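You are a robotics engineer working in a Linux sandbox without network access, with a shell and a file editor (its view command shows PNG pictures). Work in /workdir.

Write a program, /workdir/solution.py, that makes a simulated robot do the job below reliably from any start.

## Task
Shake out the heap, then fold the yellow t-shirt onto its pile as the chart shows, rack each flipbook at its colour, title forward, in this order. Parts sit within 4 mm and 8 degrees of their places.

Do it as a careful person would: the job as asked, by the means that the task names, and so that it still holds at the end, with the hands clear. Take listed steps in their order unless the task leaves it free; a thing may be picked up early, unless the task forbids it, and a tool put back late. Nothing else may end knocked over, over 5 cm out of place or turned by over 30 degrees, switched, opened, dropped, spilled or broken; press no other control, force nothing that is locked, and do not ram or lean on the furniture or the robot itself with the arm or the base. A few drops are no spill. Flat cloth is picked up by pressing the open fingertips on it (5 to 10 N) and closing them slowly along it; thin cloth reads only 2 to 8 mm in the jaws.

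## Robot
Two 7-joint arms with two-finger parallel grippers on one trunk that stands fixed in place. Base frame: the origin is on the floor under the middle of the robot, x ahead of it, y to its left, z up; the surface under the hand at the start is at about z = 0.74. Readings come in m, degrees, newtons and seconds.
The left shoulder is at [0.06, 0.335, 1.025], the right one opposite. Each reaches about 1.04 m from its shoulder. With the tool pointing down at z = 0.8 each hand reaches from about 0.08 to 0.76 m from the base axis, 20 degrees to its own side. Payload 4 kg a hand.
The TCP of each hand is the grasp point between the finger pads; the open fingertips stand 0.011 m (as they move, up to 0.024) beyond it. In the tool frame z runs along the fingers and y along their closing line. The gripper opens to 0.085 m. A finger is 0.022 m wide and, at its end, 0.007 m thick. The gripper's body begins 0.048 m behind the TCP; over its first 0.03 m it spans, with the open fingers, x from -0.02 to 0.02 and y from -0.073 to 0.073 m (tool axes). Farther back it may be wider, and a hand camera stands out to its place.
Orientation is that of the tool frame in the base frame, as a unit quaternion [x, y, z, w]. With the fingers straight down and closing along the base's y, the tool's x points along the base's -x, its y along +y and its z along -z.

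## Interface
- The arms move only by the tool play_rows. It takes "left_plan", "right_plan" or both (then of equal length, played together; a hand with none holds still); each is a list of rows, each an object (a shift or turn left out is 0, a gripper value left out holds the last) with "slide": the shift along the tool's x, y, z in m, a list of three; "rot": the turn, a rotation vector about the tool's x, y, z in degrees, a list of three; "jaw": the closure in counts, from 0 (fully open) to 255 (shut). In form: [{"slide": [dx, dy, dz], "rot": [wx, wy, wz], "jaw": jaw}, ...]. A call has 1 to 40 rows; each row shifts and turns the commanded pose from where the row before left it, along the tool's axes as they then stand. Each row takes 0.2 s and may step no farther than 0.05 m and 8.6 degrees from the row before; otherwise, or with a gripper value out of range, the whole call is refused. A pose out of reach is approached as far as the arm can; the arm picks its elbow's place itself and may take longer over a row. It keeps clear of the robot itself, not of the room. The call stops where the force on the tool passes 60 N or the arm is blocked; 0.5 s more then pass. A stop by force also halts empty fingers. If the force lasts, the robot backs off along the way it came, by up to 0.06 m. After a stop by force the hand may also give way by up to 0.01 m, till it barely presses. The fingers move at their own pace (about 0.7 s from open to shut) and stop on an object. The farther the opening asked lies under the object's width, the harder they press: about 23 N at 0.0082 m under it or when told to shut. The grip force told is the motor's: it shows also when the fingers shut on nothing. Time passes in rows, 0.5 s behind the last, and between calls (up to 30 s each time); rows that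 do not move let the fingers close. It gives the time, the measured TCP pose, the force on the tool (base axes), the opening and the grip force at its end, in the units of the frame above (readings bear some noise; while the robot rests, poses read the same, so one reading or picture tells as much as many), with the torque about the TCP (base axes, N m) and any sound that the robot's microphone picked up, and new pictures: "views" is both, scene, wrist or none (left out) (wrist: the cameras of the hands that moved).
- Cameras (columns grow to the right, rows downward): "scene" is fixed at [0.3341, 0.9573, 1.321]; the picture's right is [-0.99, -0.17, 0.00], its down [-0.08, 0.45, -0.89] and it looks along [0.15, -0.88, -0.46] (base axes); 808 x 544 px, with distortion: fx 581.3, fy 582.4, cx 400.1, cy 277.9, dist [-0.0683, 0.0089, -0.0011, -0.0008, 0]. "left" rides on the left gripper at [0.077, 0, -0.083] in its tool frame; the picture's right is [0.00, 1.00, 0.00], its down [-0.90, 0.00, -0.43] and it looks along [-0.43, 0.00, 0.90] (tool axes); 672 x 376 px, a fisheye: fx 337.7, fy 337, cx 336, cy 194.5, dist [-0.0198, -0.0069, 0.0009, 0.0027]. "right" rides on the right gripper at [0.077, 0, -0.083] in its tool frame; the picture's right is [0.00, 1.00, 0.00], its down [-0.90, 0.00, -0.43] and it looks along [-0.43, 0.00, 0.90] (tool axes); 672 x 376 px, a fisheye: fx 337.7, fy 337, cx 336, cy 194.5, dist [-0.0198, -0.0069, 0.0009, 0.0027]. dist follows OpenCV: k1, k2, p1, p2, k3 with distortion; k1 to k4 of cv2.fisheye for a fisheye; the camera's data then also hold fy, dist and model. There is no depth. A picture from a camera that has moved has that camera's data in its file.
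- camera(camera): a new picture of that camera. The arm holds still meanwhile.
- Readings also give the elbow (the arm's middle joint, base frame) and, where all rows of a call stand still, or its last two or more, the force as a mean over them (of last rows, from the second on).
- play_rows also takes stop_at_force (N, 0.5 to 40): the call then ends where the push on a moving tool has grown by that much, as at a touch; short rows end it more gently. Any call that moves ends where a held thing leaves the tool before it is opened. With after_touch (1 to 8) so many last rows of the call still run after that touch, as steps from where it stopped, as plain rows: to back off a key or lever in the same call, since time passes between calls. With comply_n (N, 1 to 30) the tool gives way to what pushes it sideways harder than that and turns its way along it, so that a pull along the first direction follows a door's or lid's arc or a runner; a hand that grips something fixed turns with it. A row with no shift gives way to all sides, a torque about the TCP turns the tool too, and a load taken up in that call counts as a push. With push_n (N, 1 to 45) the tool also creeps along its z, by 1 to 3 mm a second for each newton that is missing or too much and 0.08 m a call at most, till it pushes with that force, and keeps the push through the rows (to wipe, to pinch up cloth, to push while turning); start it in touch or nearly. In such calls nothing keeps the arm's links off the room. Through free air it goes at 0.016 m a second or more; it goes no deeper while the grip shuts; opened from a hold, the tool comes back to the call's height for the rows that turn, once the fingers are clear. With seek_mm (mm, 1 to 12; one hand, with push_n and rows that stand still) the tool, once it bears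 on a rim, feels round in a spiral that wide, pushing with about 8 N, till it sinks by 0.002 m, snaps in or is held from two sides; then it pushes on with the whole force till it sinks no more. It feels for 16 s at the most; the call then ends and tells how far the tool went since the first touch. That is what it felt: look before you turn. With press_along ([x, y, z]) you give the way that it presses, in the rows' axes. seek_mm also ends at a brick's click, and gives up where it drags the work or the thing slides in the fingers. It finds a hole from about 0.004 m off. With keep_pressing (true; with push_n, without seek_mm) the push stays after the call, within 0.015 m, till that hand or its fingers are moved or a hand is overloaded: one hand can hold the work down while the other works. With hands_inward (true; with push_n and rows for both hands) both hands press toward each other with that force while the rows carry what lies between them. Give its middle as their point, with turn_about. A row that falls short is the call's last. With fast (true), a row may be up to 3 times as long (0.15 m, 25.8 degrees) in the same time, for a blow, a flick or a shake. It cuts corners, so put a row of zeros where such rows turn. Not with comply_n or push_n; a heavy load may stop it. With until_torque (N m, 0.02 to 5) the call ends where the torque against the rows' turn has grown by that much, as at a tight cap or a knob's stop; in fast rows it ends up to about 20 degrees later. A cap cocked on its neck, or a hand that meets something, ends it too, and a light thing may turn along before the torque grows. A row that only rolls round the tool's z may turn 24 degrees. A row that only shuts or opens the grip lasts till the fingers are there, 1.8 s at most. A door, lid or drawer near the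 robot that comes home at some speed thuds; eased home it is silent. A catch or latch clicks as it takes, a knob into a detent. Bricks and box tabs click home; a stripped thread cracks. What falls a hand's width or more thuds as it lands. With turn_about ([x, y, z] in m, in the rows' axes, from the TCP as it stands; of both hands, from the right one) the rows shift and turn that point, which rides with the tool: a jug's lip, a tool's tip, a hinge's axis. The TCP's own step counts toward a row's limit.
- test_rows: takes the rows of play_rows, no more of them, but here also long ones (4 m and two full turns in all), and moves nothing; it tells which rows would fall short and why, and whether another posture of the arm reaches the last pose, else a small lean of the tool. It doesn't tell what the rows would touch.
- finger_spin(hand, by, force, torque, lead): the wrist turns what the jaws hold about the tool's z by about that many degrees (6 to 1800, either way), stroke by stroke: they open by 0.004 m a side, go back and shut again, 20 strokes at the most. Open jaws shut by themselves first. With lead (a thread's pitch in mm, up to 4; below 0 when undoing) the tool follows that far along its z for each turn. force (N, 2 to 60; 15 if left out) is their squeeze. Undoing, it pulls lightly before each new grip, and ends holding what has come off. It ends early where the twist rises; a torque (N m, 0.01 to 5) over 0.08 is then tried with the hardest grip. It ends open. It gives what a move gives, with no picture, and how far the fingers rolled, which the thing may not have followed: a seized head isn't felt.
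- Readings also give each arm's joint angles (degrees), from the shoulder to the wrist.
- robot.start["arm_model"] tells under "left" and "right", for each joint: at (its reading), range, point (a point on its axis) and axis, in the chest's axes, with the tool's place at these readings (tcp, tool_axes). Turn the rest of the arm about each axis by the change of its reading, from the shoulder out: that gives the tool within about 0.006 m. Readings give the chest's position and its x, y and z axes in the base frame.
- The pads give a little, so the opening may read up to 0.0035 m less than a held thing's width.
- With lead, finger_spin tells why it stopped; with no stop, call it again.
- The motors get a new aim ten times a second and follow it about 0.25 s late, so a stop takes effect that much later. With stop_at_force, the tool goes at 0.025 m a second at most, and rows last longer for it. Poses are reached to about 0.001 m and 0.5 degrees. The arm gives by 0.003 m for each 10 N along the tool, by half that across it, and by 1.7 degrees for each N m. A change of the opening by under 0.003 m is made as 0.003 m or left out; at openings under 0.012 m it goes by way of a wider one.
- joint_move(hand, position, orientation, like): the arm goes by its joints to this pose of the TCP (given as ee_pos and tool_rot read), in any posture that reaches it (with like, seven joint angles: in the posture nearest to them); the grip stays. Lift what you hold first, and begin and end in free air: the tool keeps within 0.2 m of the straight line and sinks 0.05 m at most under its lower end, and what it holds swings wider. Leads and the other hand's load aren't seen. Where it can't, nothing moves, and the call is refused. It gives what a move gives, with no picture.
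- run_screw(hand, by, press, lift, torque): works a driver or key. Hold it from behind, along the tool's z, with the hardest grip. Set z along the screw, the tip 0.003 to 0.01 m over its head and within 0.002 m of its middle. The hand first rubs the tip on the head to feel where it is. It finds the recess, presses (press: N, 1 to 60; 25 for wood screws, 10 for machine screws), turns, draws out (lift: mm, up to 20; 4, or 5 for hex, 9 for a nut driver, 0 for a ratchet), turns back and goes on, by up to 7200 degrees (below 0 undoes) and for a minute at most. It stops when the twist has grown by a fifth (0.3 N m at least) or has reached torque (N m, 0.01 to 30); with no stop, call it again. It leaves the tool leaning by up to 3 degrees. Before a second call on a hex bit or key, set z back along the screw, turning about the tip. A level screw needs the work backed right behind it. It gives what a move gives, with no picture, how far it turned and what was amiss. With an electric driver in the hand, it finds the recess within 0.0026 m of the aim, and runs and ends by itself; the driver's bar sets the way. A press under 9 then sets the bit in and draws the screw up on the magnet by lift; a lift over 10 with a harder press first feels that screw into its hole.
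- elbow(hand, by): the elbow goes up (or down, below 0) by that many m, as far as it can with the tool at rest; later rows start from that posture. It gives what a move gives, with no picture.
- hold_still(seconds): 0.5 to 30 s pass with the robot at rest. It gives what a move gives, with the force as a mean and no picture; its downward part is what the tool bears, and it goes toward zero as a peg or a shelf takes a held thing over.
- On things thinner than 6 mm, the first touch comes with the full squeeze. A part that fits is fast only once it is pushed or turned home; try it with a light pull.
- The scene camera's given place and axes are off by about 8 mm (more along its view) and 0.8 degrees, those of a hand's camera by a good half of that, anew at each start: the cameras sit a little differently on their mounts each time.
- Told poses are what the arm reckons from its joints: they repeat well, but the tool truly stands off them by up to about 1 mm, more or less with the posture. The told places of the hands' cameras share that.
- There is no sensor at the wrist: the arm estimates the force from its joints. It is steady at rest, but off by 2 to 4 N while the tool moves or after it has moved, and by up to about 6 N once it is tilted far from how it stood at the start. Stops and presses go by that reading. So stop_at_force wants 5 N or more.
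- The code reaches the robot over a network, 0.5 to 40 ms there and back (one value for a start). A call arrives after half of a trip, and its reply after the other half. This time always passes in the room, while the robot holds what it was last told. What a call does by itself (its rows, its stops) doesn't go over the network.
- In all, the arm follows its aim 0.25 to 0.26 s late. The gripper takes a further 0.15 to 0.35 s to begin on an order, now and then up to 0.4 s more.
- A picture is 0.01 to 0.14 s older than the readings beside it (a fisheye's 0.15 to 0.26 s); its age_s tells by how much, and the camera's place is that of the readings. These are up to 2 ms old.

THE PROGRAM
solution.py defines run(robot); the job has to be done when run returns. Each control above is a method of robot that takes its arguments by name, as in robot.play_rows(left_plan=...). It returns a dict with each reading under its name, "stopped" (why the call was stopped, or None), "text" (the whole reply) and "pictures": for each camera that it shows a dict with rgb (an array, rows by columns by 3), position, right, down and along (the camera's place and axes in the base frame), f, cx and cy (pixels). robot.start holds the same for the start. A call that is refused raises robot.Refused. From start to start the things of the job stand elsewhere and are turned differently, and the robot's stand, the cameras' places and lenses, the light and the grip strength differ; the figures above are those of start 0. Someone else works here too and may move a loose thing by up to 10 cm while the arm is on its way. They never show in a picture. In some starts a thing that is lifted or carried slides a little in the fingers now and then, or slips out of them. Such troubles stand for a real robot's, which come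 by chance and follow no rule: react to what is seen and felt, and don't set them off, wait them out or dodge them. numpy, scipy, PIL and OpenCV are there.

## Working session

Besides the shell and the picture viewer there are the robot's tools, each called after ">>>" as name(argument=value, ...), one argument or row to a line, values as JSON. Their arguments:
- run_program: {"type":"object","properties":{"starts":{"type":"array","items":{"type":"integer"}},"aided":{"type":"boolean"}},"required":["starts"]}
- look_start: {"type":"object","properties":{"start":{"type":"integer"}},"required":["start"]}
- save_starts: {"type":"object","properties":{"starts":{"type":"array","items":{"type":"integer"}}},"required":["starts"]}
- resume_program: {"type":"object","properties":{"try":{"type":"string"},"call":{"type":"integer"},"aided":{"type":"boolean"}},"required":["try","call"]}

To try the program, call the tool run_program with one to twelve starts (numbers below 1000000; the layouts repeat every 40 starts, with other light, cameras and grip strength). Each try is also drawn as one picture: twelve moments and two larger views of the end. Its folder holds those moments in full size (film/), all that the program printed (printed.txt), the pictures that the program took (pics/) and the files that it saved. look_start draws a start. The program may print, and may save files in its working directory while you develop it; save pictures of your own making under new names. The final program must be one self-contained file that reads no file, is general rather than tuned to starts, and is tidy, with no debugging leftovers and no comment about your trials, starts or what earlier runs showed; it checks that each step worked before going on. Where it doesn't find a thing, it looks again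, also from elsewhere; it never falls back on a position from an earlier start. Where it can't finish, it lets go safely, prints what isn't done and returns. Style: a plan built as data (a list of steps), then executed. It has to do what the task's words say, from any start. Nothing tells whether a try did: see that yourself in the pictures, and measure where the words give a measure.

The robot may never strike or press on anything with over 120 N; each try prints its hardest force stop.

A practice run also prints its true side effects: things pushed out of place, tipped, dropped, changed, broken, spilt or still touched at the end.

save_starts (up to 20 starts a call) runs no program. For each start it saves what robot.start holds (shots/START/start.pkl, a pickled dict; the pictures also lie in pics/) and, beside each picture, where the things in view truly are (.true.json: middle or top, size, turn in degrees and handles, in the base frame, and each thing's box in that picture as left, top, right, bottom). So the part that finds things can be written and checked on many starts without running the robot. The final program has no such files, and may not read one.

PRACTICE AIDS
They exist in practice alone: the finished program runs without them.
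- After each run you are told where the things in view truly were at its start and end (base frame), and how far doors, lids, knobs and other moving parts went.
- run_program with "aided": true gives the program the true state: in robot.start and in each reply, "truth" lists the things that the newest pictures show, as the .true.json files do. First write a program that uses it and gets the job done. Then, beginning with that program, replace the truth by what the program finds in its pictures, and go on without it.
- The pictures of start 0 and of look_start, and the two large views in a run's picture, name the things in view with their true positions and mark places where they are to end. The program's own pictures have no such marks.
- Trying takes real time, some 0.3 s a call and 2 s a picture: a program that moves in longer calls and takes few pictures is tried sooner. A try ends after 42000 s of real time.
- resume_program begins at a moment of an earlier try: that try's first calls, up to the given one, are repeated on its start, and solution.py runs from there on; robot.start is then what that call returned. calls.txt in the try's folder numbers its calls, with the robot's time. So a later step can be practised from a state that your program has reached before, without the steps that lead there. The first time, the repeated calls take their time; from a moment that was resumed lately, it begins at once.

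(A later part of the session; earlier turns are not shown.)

>>> run_program(
  starts=[130,138,144,128,226,197,180,191,189,159,211,214],
  aided=true,
)

```text
start 130: the program ran to its end; ended at 826 s after 469 calls; force stops 0; side effects: none; picture: runs/039_start130/film.png
truly, at the start (base frame, m): yellow t-shirt middle [0.786, -0.367, 0.774], its own corners (two of the hem, then the upper outer ends) [[0.854, -0.354, 0.742], [0.799, -0.364, 0.741], [0.741, -0.28, 0.741], [0.86, -0.436, 0.745]], the middle of its top edge [0.696, -0.379, 0.742], 21% lying open; pocket flipbook middle [0.415, 0.263, 0.801], turned -90.0 degrees; pocket flipbook middle [0.47, 0.347, 0.801], turned -90.0 degrees; pocket flipbook middle [0.36, 0.263, 0.801], turned -90.0 degrees; pocket flipbook middle [0.47, 0.263, 0.801], turned -90.0 degrees; pocket flipbook middle [0.36, 0.347, 0.801], turned -90.0 degrees; pocket flipbook middle [0.415, 0.347, 0.801], turned -90.0 degrees; sales rack board middle [0.495, 0.305, 0.75], turned -90.0 degrees; sales rack middle [0.583, 0.305, 0.781], turned -90.0 degrees
truly, at the end (base frame, m): yellow t-shirt middle [0.477, -0.461, 0.804], its own corners (two of the hem, then the upper outer ends) [[0.567, -0.416, 0.793], [0.569, -0.481, 0.805], [0.527, -0.484, 0.803], [0.466, -0.404, 0.803]], the middle of its top edge [0.59, -0.451, 0.792], 26% lying open; pocket flipbook middle [0.415, 0.263, 0.801], turned -90.0 degrees; pocket flipbook middle [0.47, 0.347, 0.801], turned -90.0 degrees; pocket flipbook middle [0.36, 0.263, 0.801], turned -90.0 degrees; pocket flipbook middle [0.47, 0.263, 0.801], turned -90.0 degrees; pocket flipbook middle [0.36, 0.347, 0.801], turned -90.0 degrees; pocket flipbook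 middle [0.415, 0.347, 0.801], turned -90.0 degrees; folded yellow t-shirt middle [0.497, -0.46, 0.78], turned -86.0 degrees; folded yellow t-shirt middle [0.51, -0.454, 0.759], turned -88.0 degrees; shirt pile board middle [0.502, -0.455, 0.744], turned -87.0 degrees; sales rack middle [0.583, 0.305, 0.781], turned -90.0 degrees; sales rack board middle [0.495, 0.305, 0.75], turned -90.0 degrees

start 138: the program ran to its end; ended at 998 s after 578 calls; force stops 0; side effects: none; picture: runs/039_start138/film.png
truly, at the start (base frame, m): yellow t-shirt middle [0.791, -0.638, 0.774], its own corners (two of the hem, then the upper outer ends) [[0.858, -0.656, 0.742], [0.804, -0.641, 0.741], [0.788, -0.54, 0.741], [0.828, -0.732, 0.745]], the middle of its top edge [0.704, -0.61, 0.742], 21% lying open; pocket flipbook middle [0.415, -0.037, 0.801], turned -90.0 degrees; pocket flipbook middle [0.47, 0.047, 0.801], turned -90.0 degrees; pocket flipbook middle [0.36, -0.037, 0.801], turned -90.0 degrees; pocket flipbook middle [0.47, -0.037, 0.801], turned -90.0 degrees; pocket flipbook middle [0.36, 0.047, 0.801], turned -90.0 degrees; pocket flipbook middle [0.415, 0.047, 0.801], turned -90.0 degrees; sales rack board middle [0.495, 0.005, 0.75], turned -90.0 degrees; sales rack middle [0.583, 0.005, 0.781], turned -90.0 degrees; folded yellow t-shirt middle [0.484, -0.701, 0.78], turned -99.0 degrees; folded yellow t-shirt middle [0.493, -0.704, 0.759], turned -102.0 degrees; shirt pile board middle [0.489, -0.697, 0.744], turned -101.0 degrees
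truly, at the end (base frame, m): yellow t-shirt middle [0.549, -0.353, 0.745], its own corners (two of the hem, then the upper outer ends) [[0.77, -0.2, 0.746], [0.762, -0.478, 0.743], [0.465, -0.488, 0.741], [0.455, -0.193, 0.747]], the middle of its top edge [0.351, -0.358, 0.742], 92% lying open; pocket flipbook middle [0.415, -0.037, 0.801], turned -90.0 degrees; pocket flipbook middle [0.47, 0.047, 0.801], turned -90.0 degrees; pocket flipbook middle [0.36, -0.037, 0.801], turned -90.0 degrees; pocket flipbook middle [0.47, -0.037, 0.801], turned -90.0 degrees; pocket flipbook middle [0.36, 0.047, 0.801], turned -90.0 degrees; pocket flipbook middle [0.415, 0.047, 0.801], turned -90.0 degrees; folded yellow t-shirt middle [0.481, -0.706, 0.78], turned -97.0 degrees; sales rack middle [0.583, 0.005, 0.781], turned -90.0 degrees; folded yellow t-shirt middle [0.491, -0.709, 0.759], turned -100.0 degrees; shirt pile board middle [0.487, -0.701, 0.744], turned -98.0 degrees; sales rack board middle [0.495, 0.005, 0.75], turned -90.0 degrees

start 144: the program ran to its end; ended at 983 s after 570 calls; force stops 0; side effects: none; picture: runs/039_start144/film.png
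truly, at the start (base frame, m): yellow t-shirt middle [0.697, -0.028, 0.774], its own corners (two of the hem, then the upper outer ends) [[0.764, -0.01, 0.742], [0.71, -0.024, 0.741], [0.646, 0.056, 0.741], [0.776, -0.092, 0.745]], the middle of its top edge [0.608, -0.046, 0.742], 21% lying open; pocket flipbook middle [0.315, 0.563, 0.801], turned -90.0 degrees; pocket flipbook middle [0.37, 0.647, 0.801], turned -90.0 degrees; pocket flipbook middle [0.26, 0.563, 0.801], turned -90.0 degrees; pocket flipbook middle [0.37, 0.563, 0.801], turned -90.0 degrees; pocket flipbook middle [0.26, 0.647, 0.801], turned -90.0 degrees; pocket flipbook middle [0.315, 0.647, 0.801], turned -90.0 degrees; folded yellow t-shirt middle [0.355, -0.078, 0.78], turned -91.0 degrees; folded yellow t-shirt middle [0.365, -0.076, 0.759], turned -93.0 degrees; shirt pile board middle [0.361, -0.073, 0.744], turned -92.0 degrees; sales rack board middle [0.395, 0.605, 0.75], turned -90.0 degrees; sales rack middle [0.483, 0.605, 0.781], turned -90.0 degrees
truly, at the end (base frame, m): yellow t-shirt middle [0.497, 0.392, 0.759], its own corners (two of the hem, then the upper outer ends) [[0.568, 0.462, 0.757], [0.62, 0.484, 0.752], [0.633, 0.375, 0.748], [0.257, 0.426, 0.747]], the middle of its top edge [0.492, 0.338, 0.756], 31% lying open; pocket flipbook middle [0.315, 0.563, 0.801], turned -90.0 degrees; pocket flipbook middle [0.37, 0.647, 0.801], turned -90.0 degrees; pocket flipbook middle [0.26, 0.563, 0.801], turned -90.0 degrees; pocket flipbook middle [0.37, 0.563, 0.801], turned -90.0 degrees; pocket flipbook middle [0.26, 0.647, 0.801], turned -90.0 degrees; pocket flipbook middle [0.315, 0.647, 0.801], turned -90.0 degrees; folded yellow t-shirt middle [0.355, -0.078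, 0.78], turned -91.0 degrees; sales rack middle [0.483, 0.605, 0.781], turned -90.0 degrees; folded yellow t-shirt middle [0.365, -0.076, 0.759], turned -93.0 degrees; sales rack board middle [0.395, 0.605, 0.75], turned -90.0 degrees; shirt pile board middle [0.361, -0.073, 0.744], turned -92.0 degrees

start 128: the program ran to its end; ended at 781 s after 412 calls; force stops 0; side effects: none; picture: runs/039_start128/film.png
truly, at the start (base frame, m): yellow t-shirt middle [0.772, -0.417, 0.774], its own corners (two of the hem, then the upper outer ends) [[0.836, -0.391, 0.742], [0.784, -0.411, 0.741], [0.711, -0.34, 0.741], [0.858, -0.471, 0.745]], the middle of its top edge [0.685, -0.445, 0.742], 21% lying open; pocket flipbook middle [0.365, 0.213, 0.801], turned -90.0 degrees; pocket flipbook middle [0.42, 0.297, 0.801], turned -90.0 degrees; pocket flipbook middle [0.31, 0.213, 0.801], turned -90.0 degrees; pocket flipbook middle [0.42, 0.213, 0.801], turned -90.0 degrees; pocket flipbook middle [0.31, 0.297, 0.801], turned -90.0 degrees; pocket flipbook middle [0.365, 0.297, 0.801], turned -90.0 degrees; sales rack middle [0.533, 0.255, 0.781], turned -90.0 degrees; sales rack board middle [0.445, 0.255, 0.75], turned -90.0 degrees; folded yellow t-shirt middle [0.425, -0.449, 0.78], turned -83.0 degrees; folded yellow t-shirt middle [0.436, -0.44, 0.759], turned -85.0 degrees
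truly, at the end (base frame, m): yellow t-shirt middle [0.416, -0.448, 0.804], its own corners (two of the hem, then the upper outer ends) [[0.494, -0.342, 0.787], [0.484, -0.52, 0.804], [0.46, -0.506, 0.813], [0.434, -0.401, 0.803]], the middle of its top edge [0.531, -0.44, 0.792], 28% lying open; pocket flipbook middle [0.365, 0.213, 0.801], turned -90.0 degrees; pocket flipbook middle [0.42, 0.297, 0.801], turned -90.0 degrees; pocket flipbook middle [0.31, 0.213, 0.801], turned -90.0 degrees; pocket flipbook middle [0.42, 0.213, 0.801], turned -90.0 degrees; pocket flipbook middle [0.31, 0.297, 0.801], turned -90.0 degrees; pocket flipbook middle [0.365, 0.297, 0.801], turned -90.0 degrees; folded yellow t-shirt middle [0.425, -0.449, 0.78], turned -83.0 degrees; folded yellow t-shirt middle [0.436, -0.439, 0.759], turned -85.0 degrees; shirt pile board middle [0.429, -0.444, 0.744], turned -84.0 degrees; sales rack middle [0.533, 0.255, 0.781], turned -90.0 degrees; sales rack board middle [0.445, 0.255, 0.75], turned -90.0 degrees

start 226: the program ran to its end; ended at 993 s after 570 calls; force stops 0; side effects: none; picture: runs/039_start226/film.png
truly, at the start (base frame, m): yellow t-shirt middle [0.872, -0.326, 0.774], its own corners (two of the hem, then the upper outer ends) [[0.938, -0.345, 0.742], [0.885, -0.329, 0.741], [0.871, -0.228, 0.741], [0.906, -0.421, 0.745]], the middle of its top edge [0.786, -0.295, 0.742], 21% lying open; pocket flipbook middle [0.465, 0.313, 0.801], turned -90.0 degrees; pocket flipbook middle [0.52, 0.397, 0.801], turned -90.0 degrees; pocket flipbook middle [0.41, 0.313, 0.801], turned -90.0 degrees; pocket flipbook middle [0.52, 0.313, 0.801], turned -90.0 degrees; pocket flipbook middle [0.41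, 0.397, 0.801], turned -90.0 degrees; pocket flipbook middle [0.465, 0.397, 0.801], turned -90.0 degrees; sales rack board middle [0.545, 0.355, 0.75], turned -90.0 degrees; sales rack middle [0.633, 0.355, 0.781], turned -90.0 degrees; folded yellow t-shirt middle [0.558, -0.382, 0.78], turned -87.0 degrees; folded yellow t-shirt middle [0.569, -0.376, 0.759], turned -89.0 degrees
truly, at the end (base frame, m): yellow t-shirt middle [0.549, -0.379, 0.804], its own corners (two of the hem, then the upper outer ends) [[0.634, -0.353, 0.8], [0.636, -0.409, 0.796], [0.587, -0.404, 0.806], [0.585, -0.319, 0.808]], the middle of its top edge [0.664, -0.377, 0.792], 28% lying open; pocket flipbook middle [0.465, 0.313, 0.801], turned -90.0 degrees; pocket flipbook middle [0.52, 0.397, 0.801], turned -90.0 degrees; pocket flipbook middle [0.41, 0.313, 0.801], turned -90.0 degrees; pocket flipbook middle [0.52, 0.313, 0.801], turned -90.0 degrees; pocket flipbook middle [0.41, 0.397, 0.801], turned -90.0 degrees; pocket flipbook middle [0.465, 0.397, 0.801], turned -90.0 degrees; folded yellow t-shirt middle [0.558, -0.382, 0.78], turned -87.0 degrees; folded yellow t-shirt middle [0.569, -0.376, 0.759], turned -89.0 degrees; shirt pile board middle [0.563, -0.377, 0.744], turned -88.0 degrees; sales rack middle [0.633, 0.355, 0.781], turned -90.0 degrees; sales rack board middle [0.545, 0.355, 0.75], turned -90.0 degrees

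start 197: the program ran to its end; ended at 751 s after 395 calls; force stops 0; side effects: none; picture: runs/039_start197/film.png
truly, at the start (base frame, m): yellow t-shirt middle [0.724, 0.074, 0.774], its own corners (two of the hem, then the upper outer ends) [[0.79, 0.093, 0.742], [0.736, 0.078, 0.741], [0.671, 0.157, 0.741], [0.803, 0.012, 0.745]], the middle of its top edge [0.634, 0.054, 0.742], 21% lying open; pocket flipbook middle [0.315, 0.663, 0.801], turned -90.0 degrees; pocket flipbook middle [0.37, 0.747, 0.801], turned -90.0 degrees; pocket flipbook middle [0.26, 0.663, 0.801], turned -90.0 degrees; pocket flipbook middle [0.37, 0.663, 0.801], turned -90.0 degrees; pocket flipbook middle [0.26, 0.747, 0.801], turned -90.0 degrees; pocket flipbook middle [0.315, 0.747, 0.801], turned -90.0 degrees; folded yellow t-shirt middle [0.37, 0.005, 0.78], turned -91.0 degrees; folded yellow t-shirt middle [0.38, 0.007, 0.759], turned -93.0 degrees; shirt pile board middle [0.376, 0.01, 0.744], turned -92.0 degrees; sales rack middle [0.483, 0.705, 0.781], turned -90.0 degrees; sales rack board middle [0.395, 0.705, 0.75], turned -90.0 degrees
truly, at the end (base frame, m): yellow t-shirt middle [0.366, 0.003, 0.805], its own corners (two of the hem, then the upper outer ends) [[0.447, 0.001, 0.806], [0.442, -0.041, 0.797], [0.42, -0.063, 0.801], [0.383, 0.054, 0.819]], the middle of its top edge [0.472, 0.0, 0.793], 26% lying open; pocket flipbook middle [0.315, 0.663, 0.801], turned -90.0 degrees; pocket flipbook middle [0.37, 0.747, 0.801], turned -90.0 degrees; pocket flipbook middle [0.26, 0.663, 0.801], turned -90.0 degrees; pocket flipbook middle [0.37, 0.663, 0.801], turned -90.0 degrees; pocket flipbook middle [0.26, 0.747, 0.801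], turned -90.0 degrees; pocket flipbook middle [0.315, 0.747, 0.801], turned -90.0 degrees; folded yellow t-shirt middle [0.37, 0.005, 0.78], turned -91.0 degrees; folded yellow t-shirt middle [0.38, 0.007, 0.759], turned -93.0 degrees; shirt pile board middle [0.376, 0.01, 0.744], turned -92.0 degrees; sales rack middle [0.483, 0.705, 0.781], turned -90.0 degrees; sales rack board middle [0.395, 0.705, 0.75], turned -90.0 degrees

start 180: the program ran to its end; ended at 940 s after 590 calls; force stops 0; side effects: none; picture: runs/039_start180/film.png
truly, at the start (base frame, m): yellow t-shirt middle [0.916, -0.439, 0.774], its own corners (two of the hem, then the upper outer ends) [[0.98, -0.411, 0.742], [0.928, -0.433, 0.741], [0.853, -0.364, 0.741], [1.003, -0.49, 0.745]], the middle of its top edge [0.83, -0.47, 0.742], 21% lying open; pocket flipbook middle [0.515, 0.163, 0.801], turned -90.0 degrees; pocket flipbook middle [0.57, 0.247, 0.801], turned -90.0 degrees; pocket flipbook middle [0.46, 0.163, 0.801], turned -90.0 degrees; pocket flipbook middle [0.57, 0.163, 0.801], turned -90.0 degrees; pocket flipbook middle [0.46, 0.247, 0.801], turned -90.0 degrees; pocket flipbook middle [0.515, 0.247, 0.801], turned -90.0 degrees; sales rack board middle [0.595, 0.205, 0.75], turned -90.0 degrees; sales rack middle [0.683, 0.205, 0.781], turned -90.0 degrees
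truly, at the end (base frame, m): yellow t-shirt middle [0.554, -0.161, 0.753], its own corners (two of the hem, then the upper outer ends) [[0.522, 0.06, 0.742], [0.686, -0.162, 0.75], [0.474, -0.287, 0.759], [0.715, -0.076, 0.742]], the middle of its top edge [0.528, -0.154, 0.777], 33% lying open; pocket flipbook middle [0.515, 0.163, 0.801], turned -90.0 degrees; pocket flipbook middle [0.57, 0.247, 0.801], turned -90.0 degrees; pocket flipbook middle [0.46, 0.163, 0.801], turned -90.0 degrees; pocket flipbook middle [0.57, 0.163, 0.801], turned -90.0 degrees; pocket flipbook middle [0.46, 0.247, 0.801], turned -90.0 degrees; pocket flipbook middle [0.515, 0.247, 0.801], turned -90.0 degrees; folded yellow t-shirt middle [0.614, -0.504, 0.78], turned -87.0 degrees; sales rack middle [0.683, 0.205, 0.781], turned -90.0 degrees; folded yellow t-shirt middle [0.625, -0.499, 0.759], turned -90.0 degrees; shirt pile board middle [0.619, -0.499, 0.744], turned -88.0 degrees; sales rack board middle [0.595, 0.205, 0.75], turned -90.0 degrees

start 191: the program ran to its end; ended at 952 s after 553 calls; force stops 0; side effects: none; picture: runs/039_start191/film.png
truly, at the start (base frame, m): yellow t-shirt middle [0.935, -0.409, 0.774], its own corners (two of the hem, then the upper outer ends) [[1.003, -0.419, 0.742], [0.948, -0.41, 0.741], [0.922, -0.312, 0.741], [0.981, -0.499, 0.745]], the middle of its top edge [0.846, -0.39, 0.742], 21% lying open; pocket flipbook middle [0.515, 0.213, 0.801], turned -90.0 degrees; pocket flipbook middle [0.57, 0.297, 0.801], turned -90.0 degrees; pocket flipbook middle [0.46, 0.213, 0.801], turned -90.0 degrees; pocket flipbook middle [0.57, 0.213, 0.801], turned -90.0 degrees; pocket flipbook middle [0.46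, 0.297, 0.801], turned -90.0 degrees; pocket flipbook middle [0.515, 0.297, 0.801], turned -90.0 degrees; sales rack board middle [0.595, 0.255, 0.75], turned -90.0 degrees; sales rack middle [0.683, 0.255, 0.781], turned -90.0 degrees; folded yellow t-shirt middle [0.583, -0.5, 0.78], turned -92.0 degrees; folded yellow t-shirt middle [0.593, -0.498, 0.759], turned -94.0 degrees
truly, at the end (base frame, m): yellow t-shirt middle [0.571, -0.505, 0.805], its own corners (two of the hem, then the upper outer ends) [[0.64, -0.502, 0.799], [0.664, -0.552, 0.793], [0.606, -0.586, 0.802], [0.618, -0.45, 0.802]], the middle of its top edge [0.678, -0.521, 0.792], 26% lying open; pocket flipbook middle [0.515, 0.213, 0.801], turned -90.0 degrees; pocket flipbook middle [0.57, 0.297, 0.801], turned -90.0 degrees; pocket flipbook middle [0.46, 0.213, 0.801], turned -90.0 degrees; pocket flipbook middle [0.57, 0.213, 0.801], turned -90.0 degrees; pocket flipbook middle [0.46, 0.297, 0.801], turned -90.0 degrees; pocket flipbook middle [0.515, 0.297, 0.801], turned -90.0 degrees; folded yellow t-shirt middle [0.583, -0.5, 0.78], turned -92.0 degrees; folded yellow t-shirt middle [0.593, -0.498, 0.759], turned -94.0 degrees; shirt pile board middle [0.589, -0.495, 0.744], turned -93.0 degrees; sales rack middle [0.683, 0.255, 0.781], turned -90.0 degrees; sales rack board middle [0.595, 0.255, 0.75], turned -90.0 degrees

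start 189: the program ran to its end; ended at 750 s after 398 calls; force stops 0; side effects: none; picture: runs/039_start189/film.png
truly, at the start (base frame, m): yellow t-shirt middle [0.775, -0.456, 0.774], its own corners (two of the hem, then the upper outer ends) [[0.843, -0.446, 0.742], [0.788, -0.453, 0.741], [0.733, -0.368, 0.741], [0.846, -0.528, 0.745]], the middle of its top edge [0.684, -0.464, 0.742], 21% lying open; pocket flipbook middle [0.415, 0.163, 0.801], turned -90.0 degrees; pocket flipbook middle [0.47, 0.247, 0.801], turned -90.0 degrees; pocket flipbook middle [0.36, 0.163, 0.801], turned -90.0 degrees; pocket flipbook middle [0.47, 0.163, 0.801], turned -90.0 degrees; pocket flipbook middle [0.36, 0.247, 0.801], turned -90.0 degrees; pocket flipbook middle [0.415, 0.247, 0.801], turned -90.0 degrees; sales rack board middle [0.495, 0.205, 0.75], turned -90.0 degrees; sales rack middle [0.583, 0.205, 0.781], turned -90.0 degrees; folded yellow t-shirt middle [0.472, -0.521, 0.78], turned -81.0 degrees
truly, at the end (base frame, m): yellow t-shirt middle [0.452, -0.521, 0.805], its own corners (two of the hem, then the upper outer ends) [[0.509, -0.499, 0.794], [0.519, -0.539, 0.8], [0.46, -0.546, 0.801], [0.477, -0.472, 0.804]], the middle of its top edge [0.575, -0.48, 0.793], 27% lying open; pocket flipbook middle [0.415, 0.163, 0.801], turned -90.0 degrees; pocket flipbook middle [0.47, 0.247, 0.801], turned -90.0 degrees; pocket flipbook middle [0.36, 0.163, 0.801], turned -90.0 degrees; pocket flipbook middle [0.47, 0.163, 0.801], turned -90.0 degrees; pocket flipbook middle [0.36, 0.247, 0.801], turned -90.0 degrees; pocket flipbook middle [0.415, 0.247, 0.801], turned -90.0 degrees; folded yellow t-shirt middle [0.472,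 -0.521, 0.78], turned -81.0 degrees; folded yellow t-shirt middle [0.483, -0.509, 0.759], turned -83.0 degrees; shirt pile board middle [0.476, -0.516, 0.744], turned -82.0 degrees; sales rack middle [0.583, 0.205, 0.781], turned -90.0 degrees; sales rack board middle [0.495, 0.205, 0.75], turned -90.0 degrees

start 159: the program ran to its end; ended at 1203 s after 648 calls; force stops 0; side effects: none; picture: runs/039_start159/film.png
truly, at the start (base frame, m): yellow t-shirt middle [0.721, -0.231, 0.774], its own corners (two of the hem, then the upper outer ends) [[0.791, -0.231, 0.742], [0.735, -0.231, 0.741], [0.693, -0.137, 0.741], [0.781, -0.313, 0.745]], the middle of its top edge [0.63, -0.226, 0.742], 21% lying open; pocket flipbook middle [0.315, 0.363, 0.801], turned -90.0 degrees; pocket flipbook middle [0.37, 0.447, 0.801], turned -90.0 degrees; pocket flipbook middle [0.26, 0.363, 0.801], turned -90.0 degrees; pocket flipbook middle [0.37, 0.363, 0.801], turned -90.0 degrees; pocket flipbook middle [0.26, 0.447, 0.801], turned -90.0 degrees; pocket flipbook middle [0.315, 0.447, 0.801], turned -90.0 degrees; sales rack middle [0.483, 0.405, 0.781], turned -90.0 degrees; sales rack board middle [0.395, 0.405, 0.75], turned -90.0 degrees; folded yellow t-shirt middle [0.365, -0.252, 0.78], turned -83.0 degrees; folded yellow t-shirt middle [0.377, -0.243, 0.759], turned -86.0 degrees; shirt pile board middle [0.37, -0.247, 0.744], turned -85.0 degrees
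truly, at the end (base frame, m): yellow t-shirt middle [0.346, -0.248, 0.804], its own corners (two of the hem, then the upper outer ends) [[0.412, -0.198, 0.815], [0.437, -0.299, 0.803], [0.357, -0.268, 0.798], [0.359, -0.192, 0.809]], the middle of its top edge [0.452, -0.239, 0.793], 26% lying open; pocket flipbook middle [0.315, 0.363, 0.801], turned -90.0 degrees; pocket flipbook middle [0.37, 0.447, 0.801], turned -90.0 degrees; pocket flipbook middle [0.26, 0.363, 0.801], turned -90.0 degrees; pocket flipbook middle [0.37, 0.363, 0.801], turned -90.0 degrees; pocket flipbook middle [0.26, 0.447, 0.801], turned -90.0 degrees; pocket flipbook middle [0.315, 0.447, 0.801], turned -90.0 degrees; folded yellow t-shirt middle [0.365, -0.252, 0.78], turned -83.0 degrees; folded yellow t-shirt middle [0.377, -0.243, 0.759], turned -86.0 degrees; shirt pile board middle [0.37, -0.247, 0.744], turned -85.0 degrees; sales rack middle [0.483, 0.405, 0.781], turned -90.0 degrees; sales rack board middle [0.395, 0.405, 0.75], turned -90.0 degrees

start 211: the program ran to its end; ended at 833 s after 440 calls; force stops 0; side effects: none; picture: runs/039_start211/film.png
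truly, at the start (base frame, m): yellow t-shirt middle [0.74, -0.439, 0.774], its own corners (two of the hem, then the upper outer ends) [[0.809, -0.435, 0.742], [0.753, -0.438, 0.741], [0.706, -0.347, 0.741], [0.804, -0.518, 0.745]], the middle of its top edge [0.648, -0.439, 0.742], 21% lying open; pocket flipbook middle [0.365, 0.213, 0.801], turned -90.0 degrees; pocket flipbook middle [0.42, 0.297, 0.801], turned -90.0 degrees; pocket flipbook middle [0.31, 0.213, 0.801], turned -90.0 degrees; pocket flipbook middle [0.42, 0.213, 0.801], turned -90.0 degrees; pocket flipbook middle [0.31, 0.297, 0.801], turned -90.0 degrees; pocket flipbook middle [0.365, 0.297, 0.801], turned -90.0 degrees; sales rack middle [0.533, 0.255, 0.781], turned -90.0 degrees; sales rack board middle [0.445, 0.255, 0.75], turned -90.0 degrees; folded yellow t-shirt middle [0.412, -0.494, 0.78], turned -90.0 degrees; folded yellow t-shirt middle [0.422, -0.491, 0.759], turned -93.0 degrees; shirt pile board middle [0.417, -0.49, 0.744], turned -91.0 degrees
truly, at the end (base frame, m): yellow t-shirt middle [0.4, -0.487, 0.804], its own corners (two of the hem, then the upper outer ends) [[0.485, -0.43, 0.798], [0.484, -0.479, 0.794], [0.421, -0.527, 0.803], [0.448, -0.416, 0.814]], the middle of its top edge [0.514, -0.512, 0.792], 27% lying open; pocket flipbook middle [0.365, 0.213, 0.801], turned -90.0 degrees; pocket flipbook middle [0.42, 0.297, 0.801], turned -90.0 degrees; pocket flipbook middle [0.31, 0.213, 0.801], turned -90.0 degrees; pocket flipbook middle [0.42, 0.213, 0.801], turned -90.0 degrees; pocket flipbook middle [0.31, 0.297, 0.801], turned -90.0 degrees; pocket flipbook middle [0.365, 0.297, 0.801], turned -90.0 degrees; folded yellow t-shirt middle [0.412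, -0.494, 0.78], turned -90.0 degrees; folded yellow t-shirt middle [0.422, -0.491, 0.759], turned -93.0 degrees; shirt pile board middle [0.417, -0.49, 0.744], turned -91.0 degrees; sales rack middle [0.533, 0.255, 0.781], turned -90.0 degrees; sales rack board middle [0.445, 0.255, 0.75], turned -90.0 degrees

start 214: the program ran to its end; ended at 971 s after 569 calls; force stops 0; side effects: none; picture: runs/039_start214/film.png
truly, at the start (base frame, m): yellow t-shirt middle [0.88, -0.28, 0.774], its own corners (two of the hem, then the upper outer ends) [[0.948, -0.266, 0.742], [0.893, -0.276, 0.741], [0.834, -0.193, 0.741], [0.955, -0.348, 0.745]], the middle of its top edge [0.79, -0.292, 0.742], 21% lying open; pocket flipbook middle [0.465, 0.313, 0.801], turned -90.0 degrees; pocket flipbook middle [0.52, 0.397, 0.801], turned -90.0 degrees; pocket flipbook middle [0.41, 0.313, 0.801], turned -90.0 degrees; pocket flipbook middle [0.52, 0.313, 0.801], turned -90.0 degrees; pocket flipbook middle [0.41, 0.397, 0.801], turned -90.0 degrees; pocket flipbook middle [0.465, 0.397, 0.801], turned -90.0 degrees; sales rack board middle [0.545, 0.355, 0.75], turned -90.0 degrees; sales rack middle [0.633, 0.355, 0.781], turned -90.0 degrees
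truly, at the end (base frame, m): yellow t-shirt middle [0.515, -0.342, 0.804], its own corners (two of the hem, then the upper outer ends) [[0.612, -0.293, 0.792], [0.576, -0.392, 0.804], [0.517, -0.38, 0.809], [0.537, -0.322, 0.798]], the middle of its top edge [0.633, -0.358, 0.792], 28% lying open; pocket flipbook middle [0.465, 0.313, 0.801], turned -90.0 degrees; pocket flipbook middle [0.52, 0.397, 0.801], turned -90.0 degrees; pocket flipbook middle [0.41, 0.313, 0.801], turned -90.0 degrees; pocket flipbook middle [0.52, 0.313, 0.801], turned -90.0 degrees; pocket flipbook middle [0.41, 0.397, 0.801], turned -90.0 degrees; pocket flipbook middle [0.465, 0.397, 0.801], turned -90.0 degrees; folded yellow t-shirt middle [0.523, -0.345, 0.78], turned -92.0 degrees; folded yellow t-shirt middle [0.533, -0.344, 0.759], turned -94.0 degrees; shirt pile board middle [0.528, -0.341, 0.744], turned -93.0 degrees; sales rack middle [0.633, 0.355, 0.781], turned -90.0 degrees; sales rack board middle [0.545, 0.355, 0.75], turned -90.0 degrees
```

```bash
cd /workdir; ls runs | tail -30; for d in runs/039_start*; do echo "== $d"; grep -E "Trouble|BAD STACK|UNDONE|not done|PATIENCE|limit" $d/log.txt | cut -c1-200; done
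```

```text
035_start58
036_start18
036_start98
037_start124
037_start130
037_start132
037_start138
037_start144
037_start148
037_start149
037_start152
037_start156
037_start158
037_start159
037_start178
038_start0
038_start1
038_start2
039_start128
039_start130
039_start138
039_start144
039_start159
039_start180
039_start189
039_start191
039_start197
039_start211
039_start214
039_start226
== runs/039_start128
Trouble at 'check that the shirt lies square on its pile': forced refold
UNDONE []
== runs/039_start130
Trouble at 'check that the shirt lies square on its pile': forced refold
UNDONE []
== runs/039_start138
Trouble at 'check that the shirt lies square on its pile': forced refold
Trouble at 'shake the shirt out and spread it face down': the shirt would not lie flat
Trouble at 'shake the shirt out and spread it face down': the shirt would not lie flat
Trouble at 'shake the shirt out and spread it face down': the shirt would not lie flat
Trouble at 'shake the shirt out and spread it face down': the shirt would not lie flat
UNDONE ['shake the shirt out and spread it face down', 'fold the left side in', 'fold the right side in', 'fold the hem up', "have the pile within both hands' reach", 'turn the shirt over onto its pil
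== runs/039_start144
Trouble at 'check that the shirt lies square on its pile': forced refold
Trouble at 'shake the shirt out and spread it face down': stopped in row 12 (right hand): the held thing left the tool; the commanded pose is now the measured one
Trouble at 'shake the shirt out and spread it face down': the shirt would not lie flat
Trouble at 'shake the shirt out and spread it face down': the shirt would not lie flat
Trouble at 'shake the shirt out and spread it face down': the shirt would not lie flat
UNDONE ['shake the shirt out and spread it face down', 'fold the left side in', 'fold the right side in', 'fold the hem up', "have the pile within both hands' reach", 'turn the shirt over onto its pil
== runs/039_start159
Trouble at 'check that the shirt lies square on its pile': forced refold
UNDONE []
== runs/039_start180
Trouble at 'check that the shirt lies square on its pile': forced refold
Trouble at 'shake the shirt out and spread it face down': the shirt would not lie flat
Trouble at 'shake the shirt out and spread it face down': the shirt would not lie flat
Trouble at 'shake the shirt out and spread it face down': the shirt would not lie flat
Trouble at 'shake the shirt out and spread it face down': the shirt would not lie flat
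UNDONE ['shake the shirt out and spread it face down', 'fold the left side in', 'fold the right side in', 'fold the hem up', "have the pile within both hands' reach", 'turn the shirt over onto its pil
== runs/039_start189
BAD STACK the shirt reaches too far over its pile
Trouble at 'check that the shirt lies square on its pile': forced refold
UNDONE []
== runs/039_start191
Trouble at 'check that the shirt lies square on its pile': forced refold
UNDONE []
== runs/039_start197
Trouble at 'check that the shirt lies square on its pile': forced refold
UNDONE []
== runs/039_start211
Trouble at 'check that the shirt lies square on its pile': forced refold
UNDONE []
== runs/039_start214
Trouble at 'check that the shirt lies square on its pile': forced refold
UNDONE []
== runs/039_start226
Trouble at 'check that the shirt lies square on its pile': forced refold
UNDONE []
```

```bash
cd /workdir; wc -l src/parts/*.py; cat tmp/body_redo.py; cat tmp/body_full.py
```

```text
   53 src/parts/00_head.py
  143 src/parts/10_geometry.py
  104 src/parts/20_view.py
  109 src/parts/30_rig.py
  159 src/parts/40_findrack.py
  103 src/parts/45_findfallen.py
  143 src/parts/50_findshirt.py
  151 src/parts/60_survey.py
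  127 src/parts/62_cloth.py
   45 src/parts/63_pile.py
  141 src/parts/64_spread.py
  201 src/parts/66_fold.py
  143 src/parts/70_books.py
  145 src/parts/75_fallen.py
   64 src/parts/90_plan.py
 1831 total
def run(robot):
    if '/runs/' not in os.getcwd(): return main.run(robot)
    install(); watch(150); job = Job(robot); first = [True]
    def check(job):
        try: check_stack(job)
        except Trouble as t:
            log('BAD STACK', t)
        was, first[0] = first[0], False
        if was and main.PATIENCE: raise Trouble('forced refold')
    plan = [st._replace(action=check) if st.action is check_stack else st for st in PLAN if 'rack the' not in st.name and st.name != 'check the rack']
    try: log('UNDONE', execute(job, stepped(plan)))
    except Exception: log(traceback.format_exc())
def run(robot):
    if '/runs/' not in os.getcwd(): return main.run(robot)
    install(); watch(190); job = Job(robot)
    try: log('UNDONE', execute(job, stepped(PLAN)))
    except Exception: log(traceback.format_exc())
```

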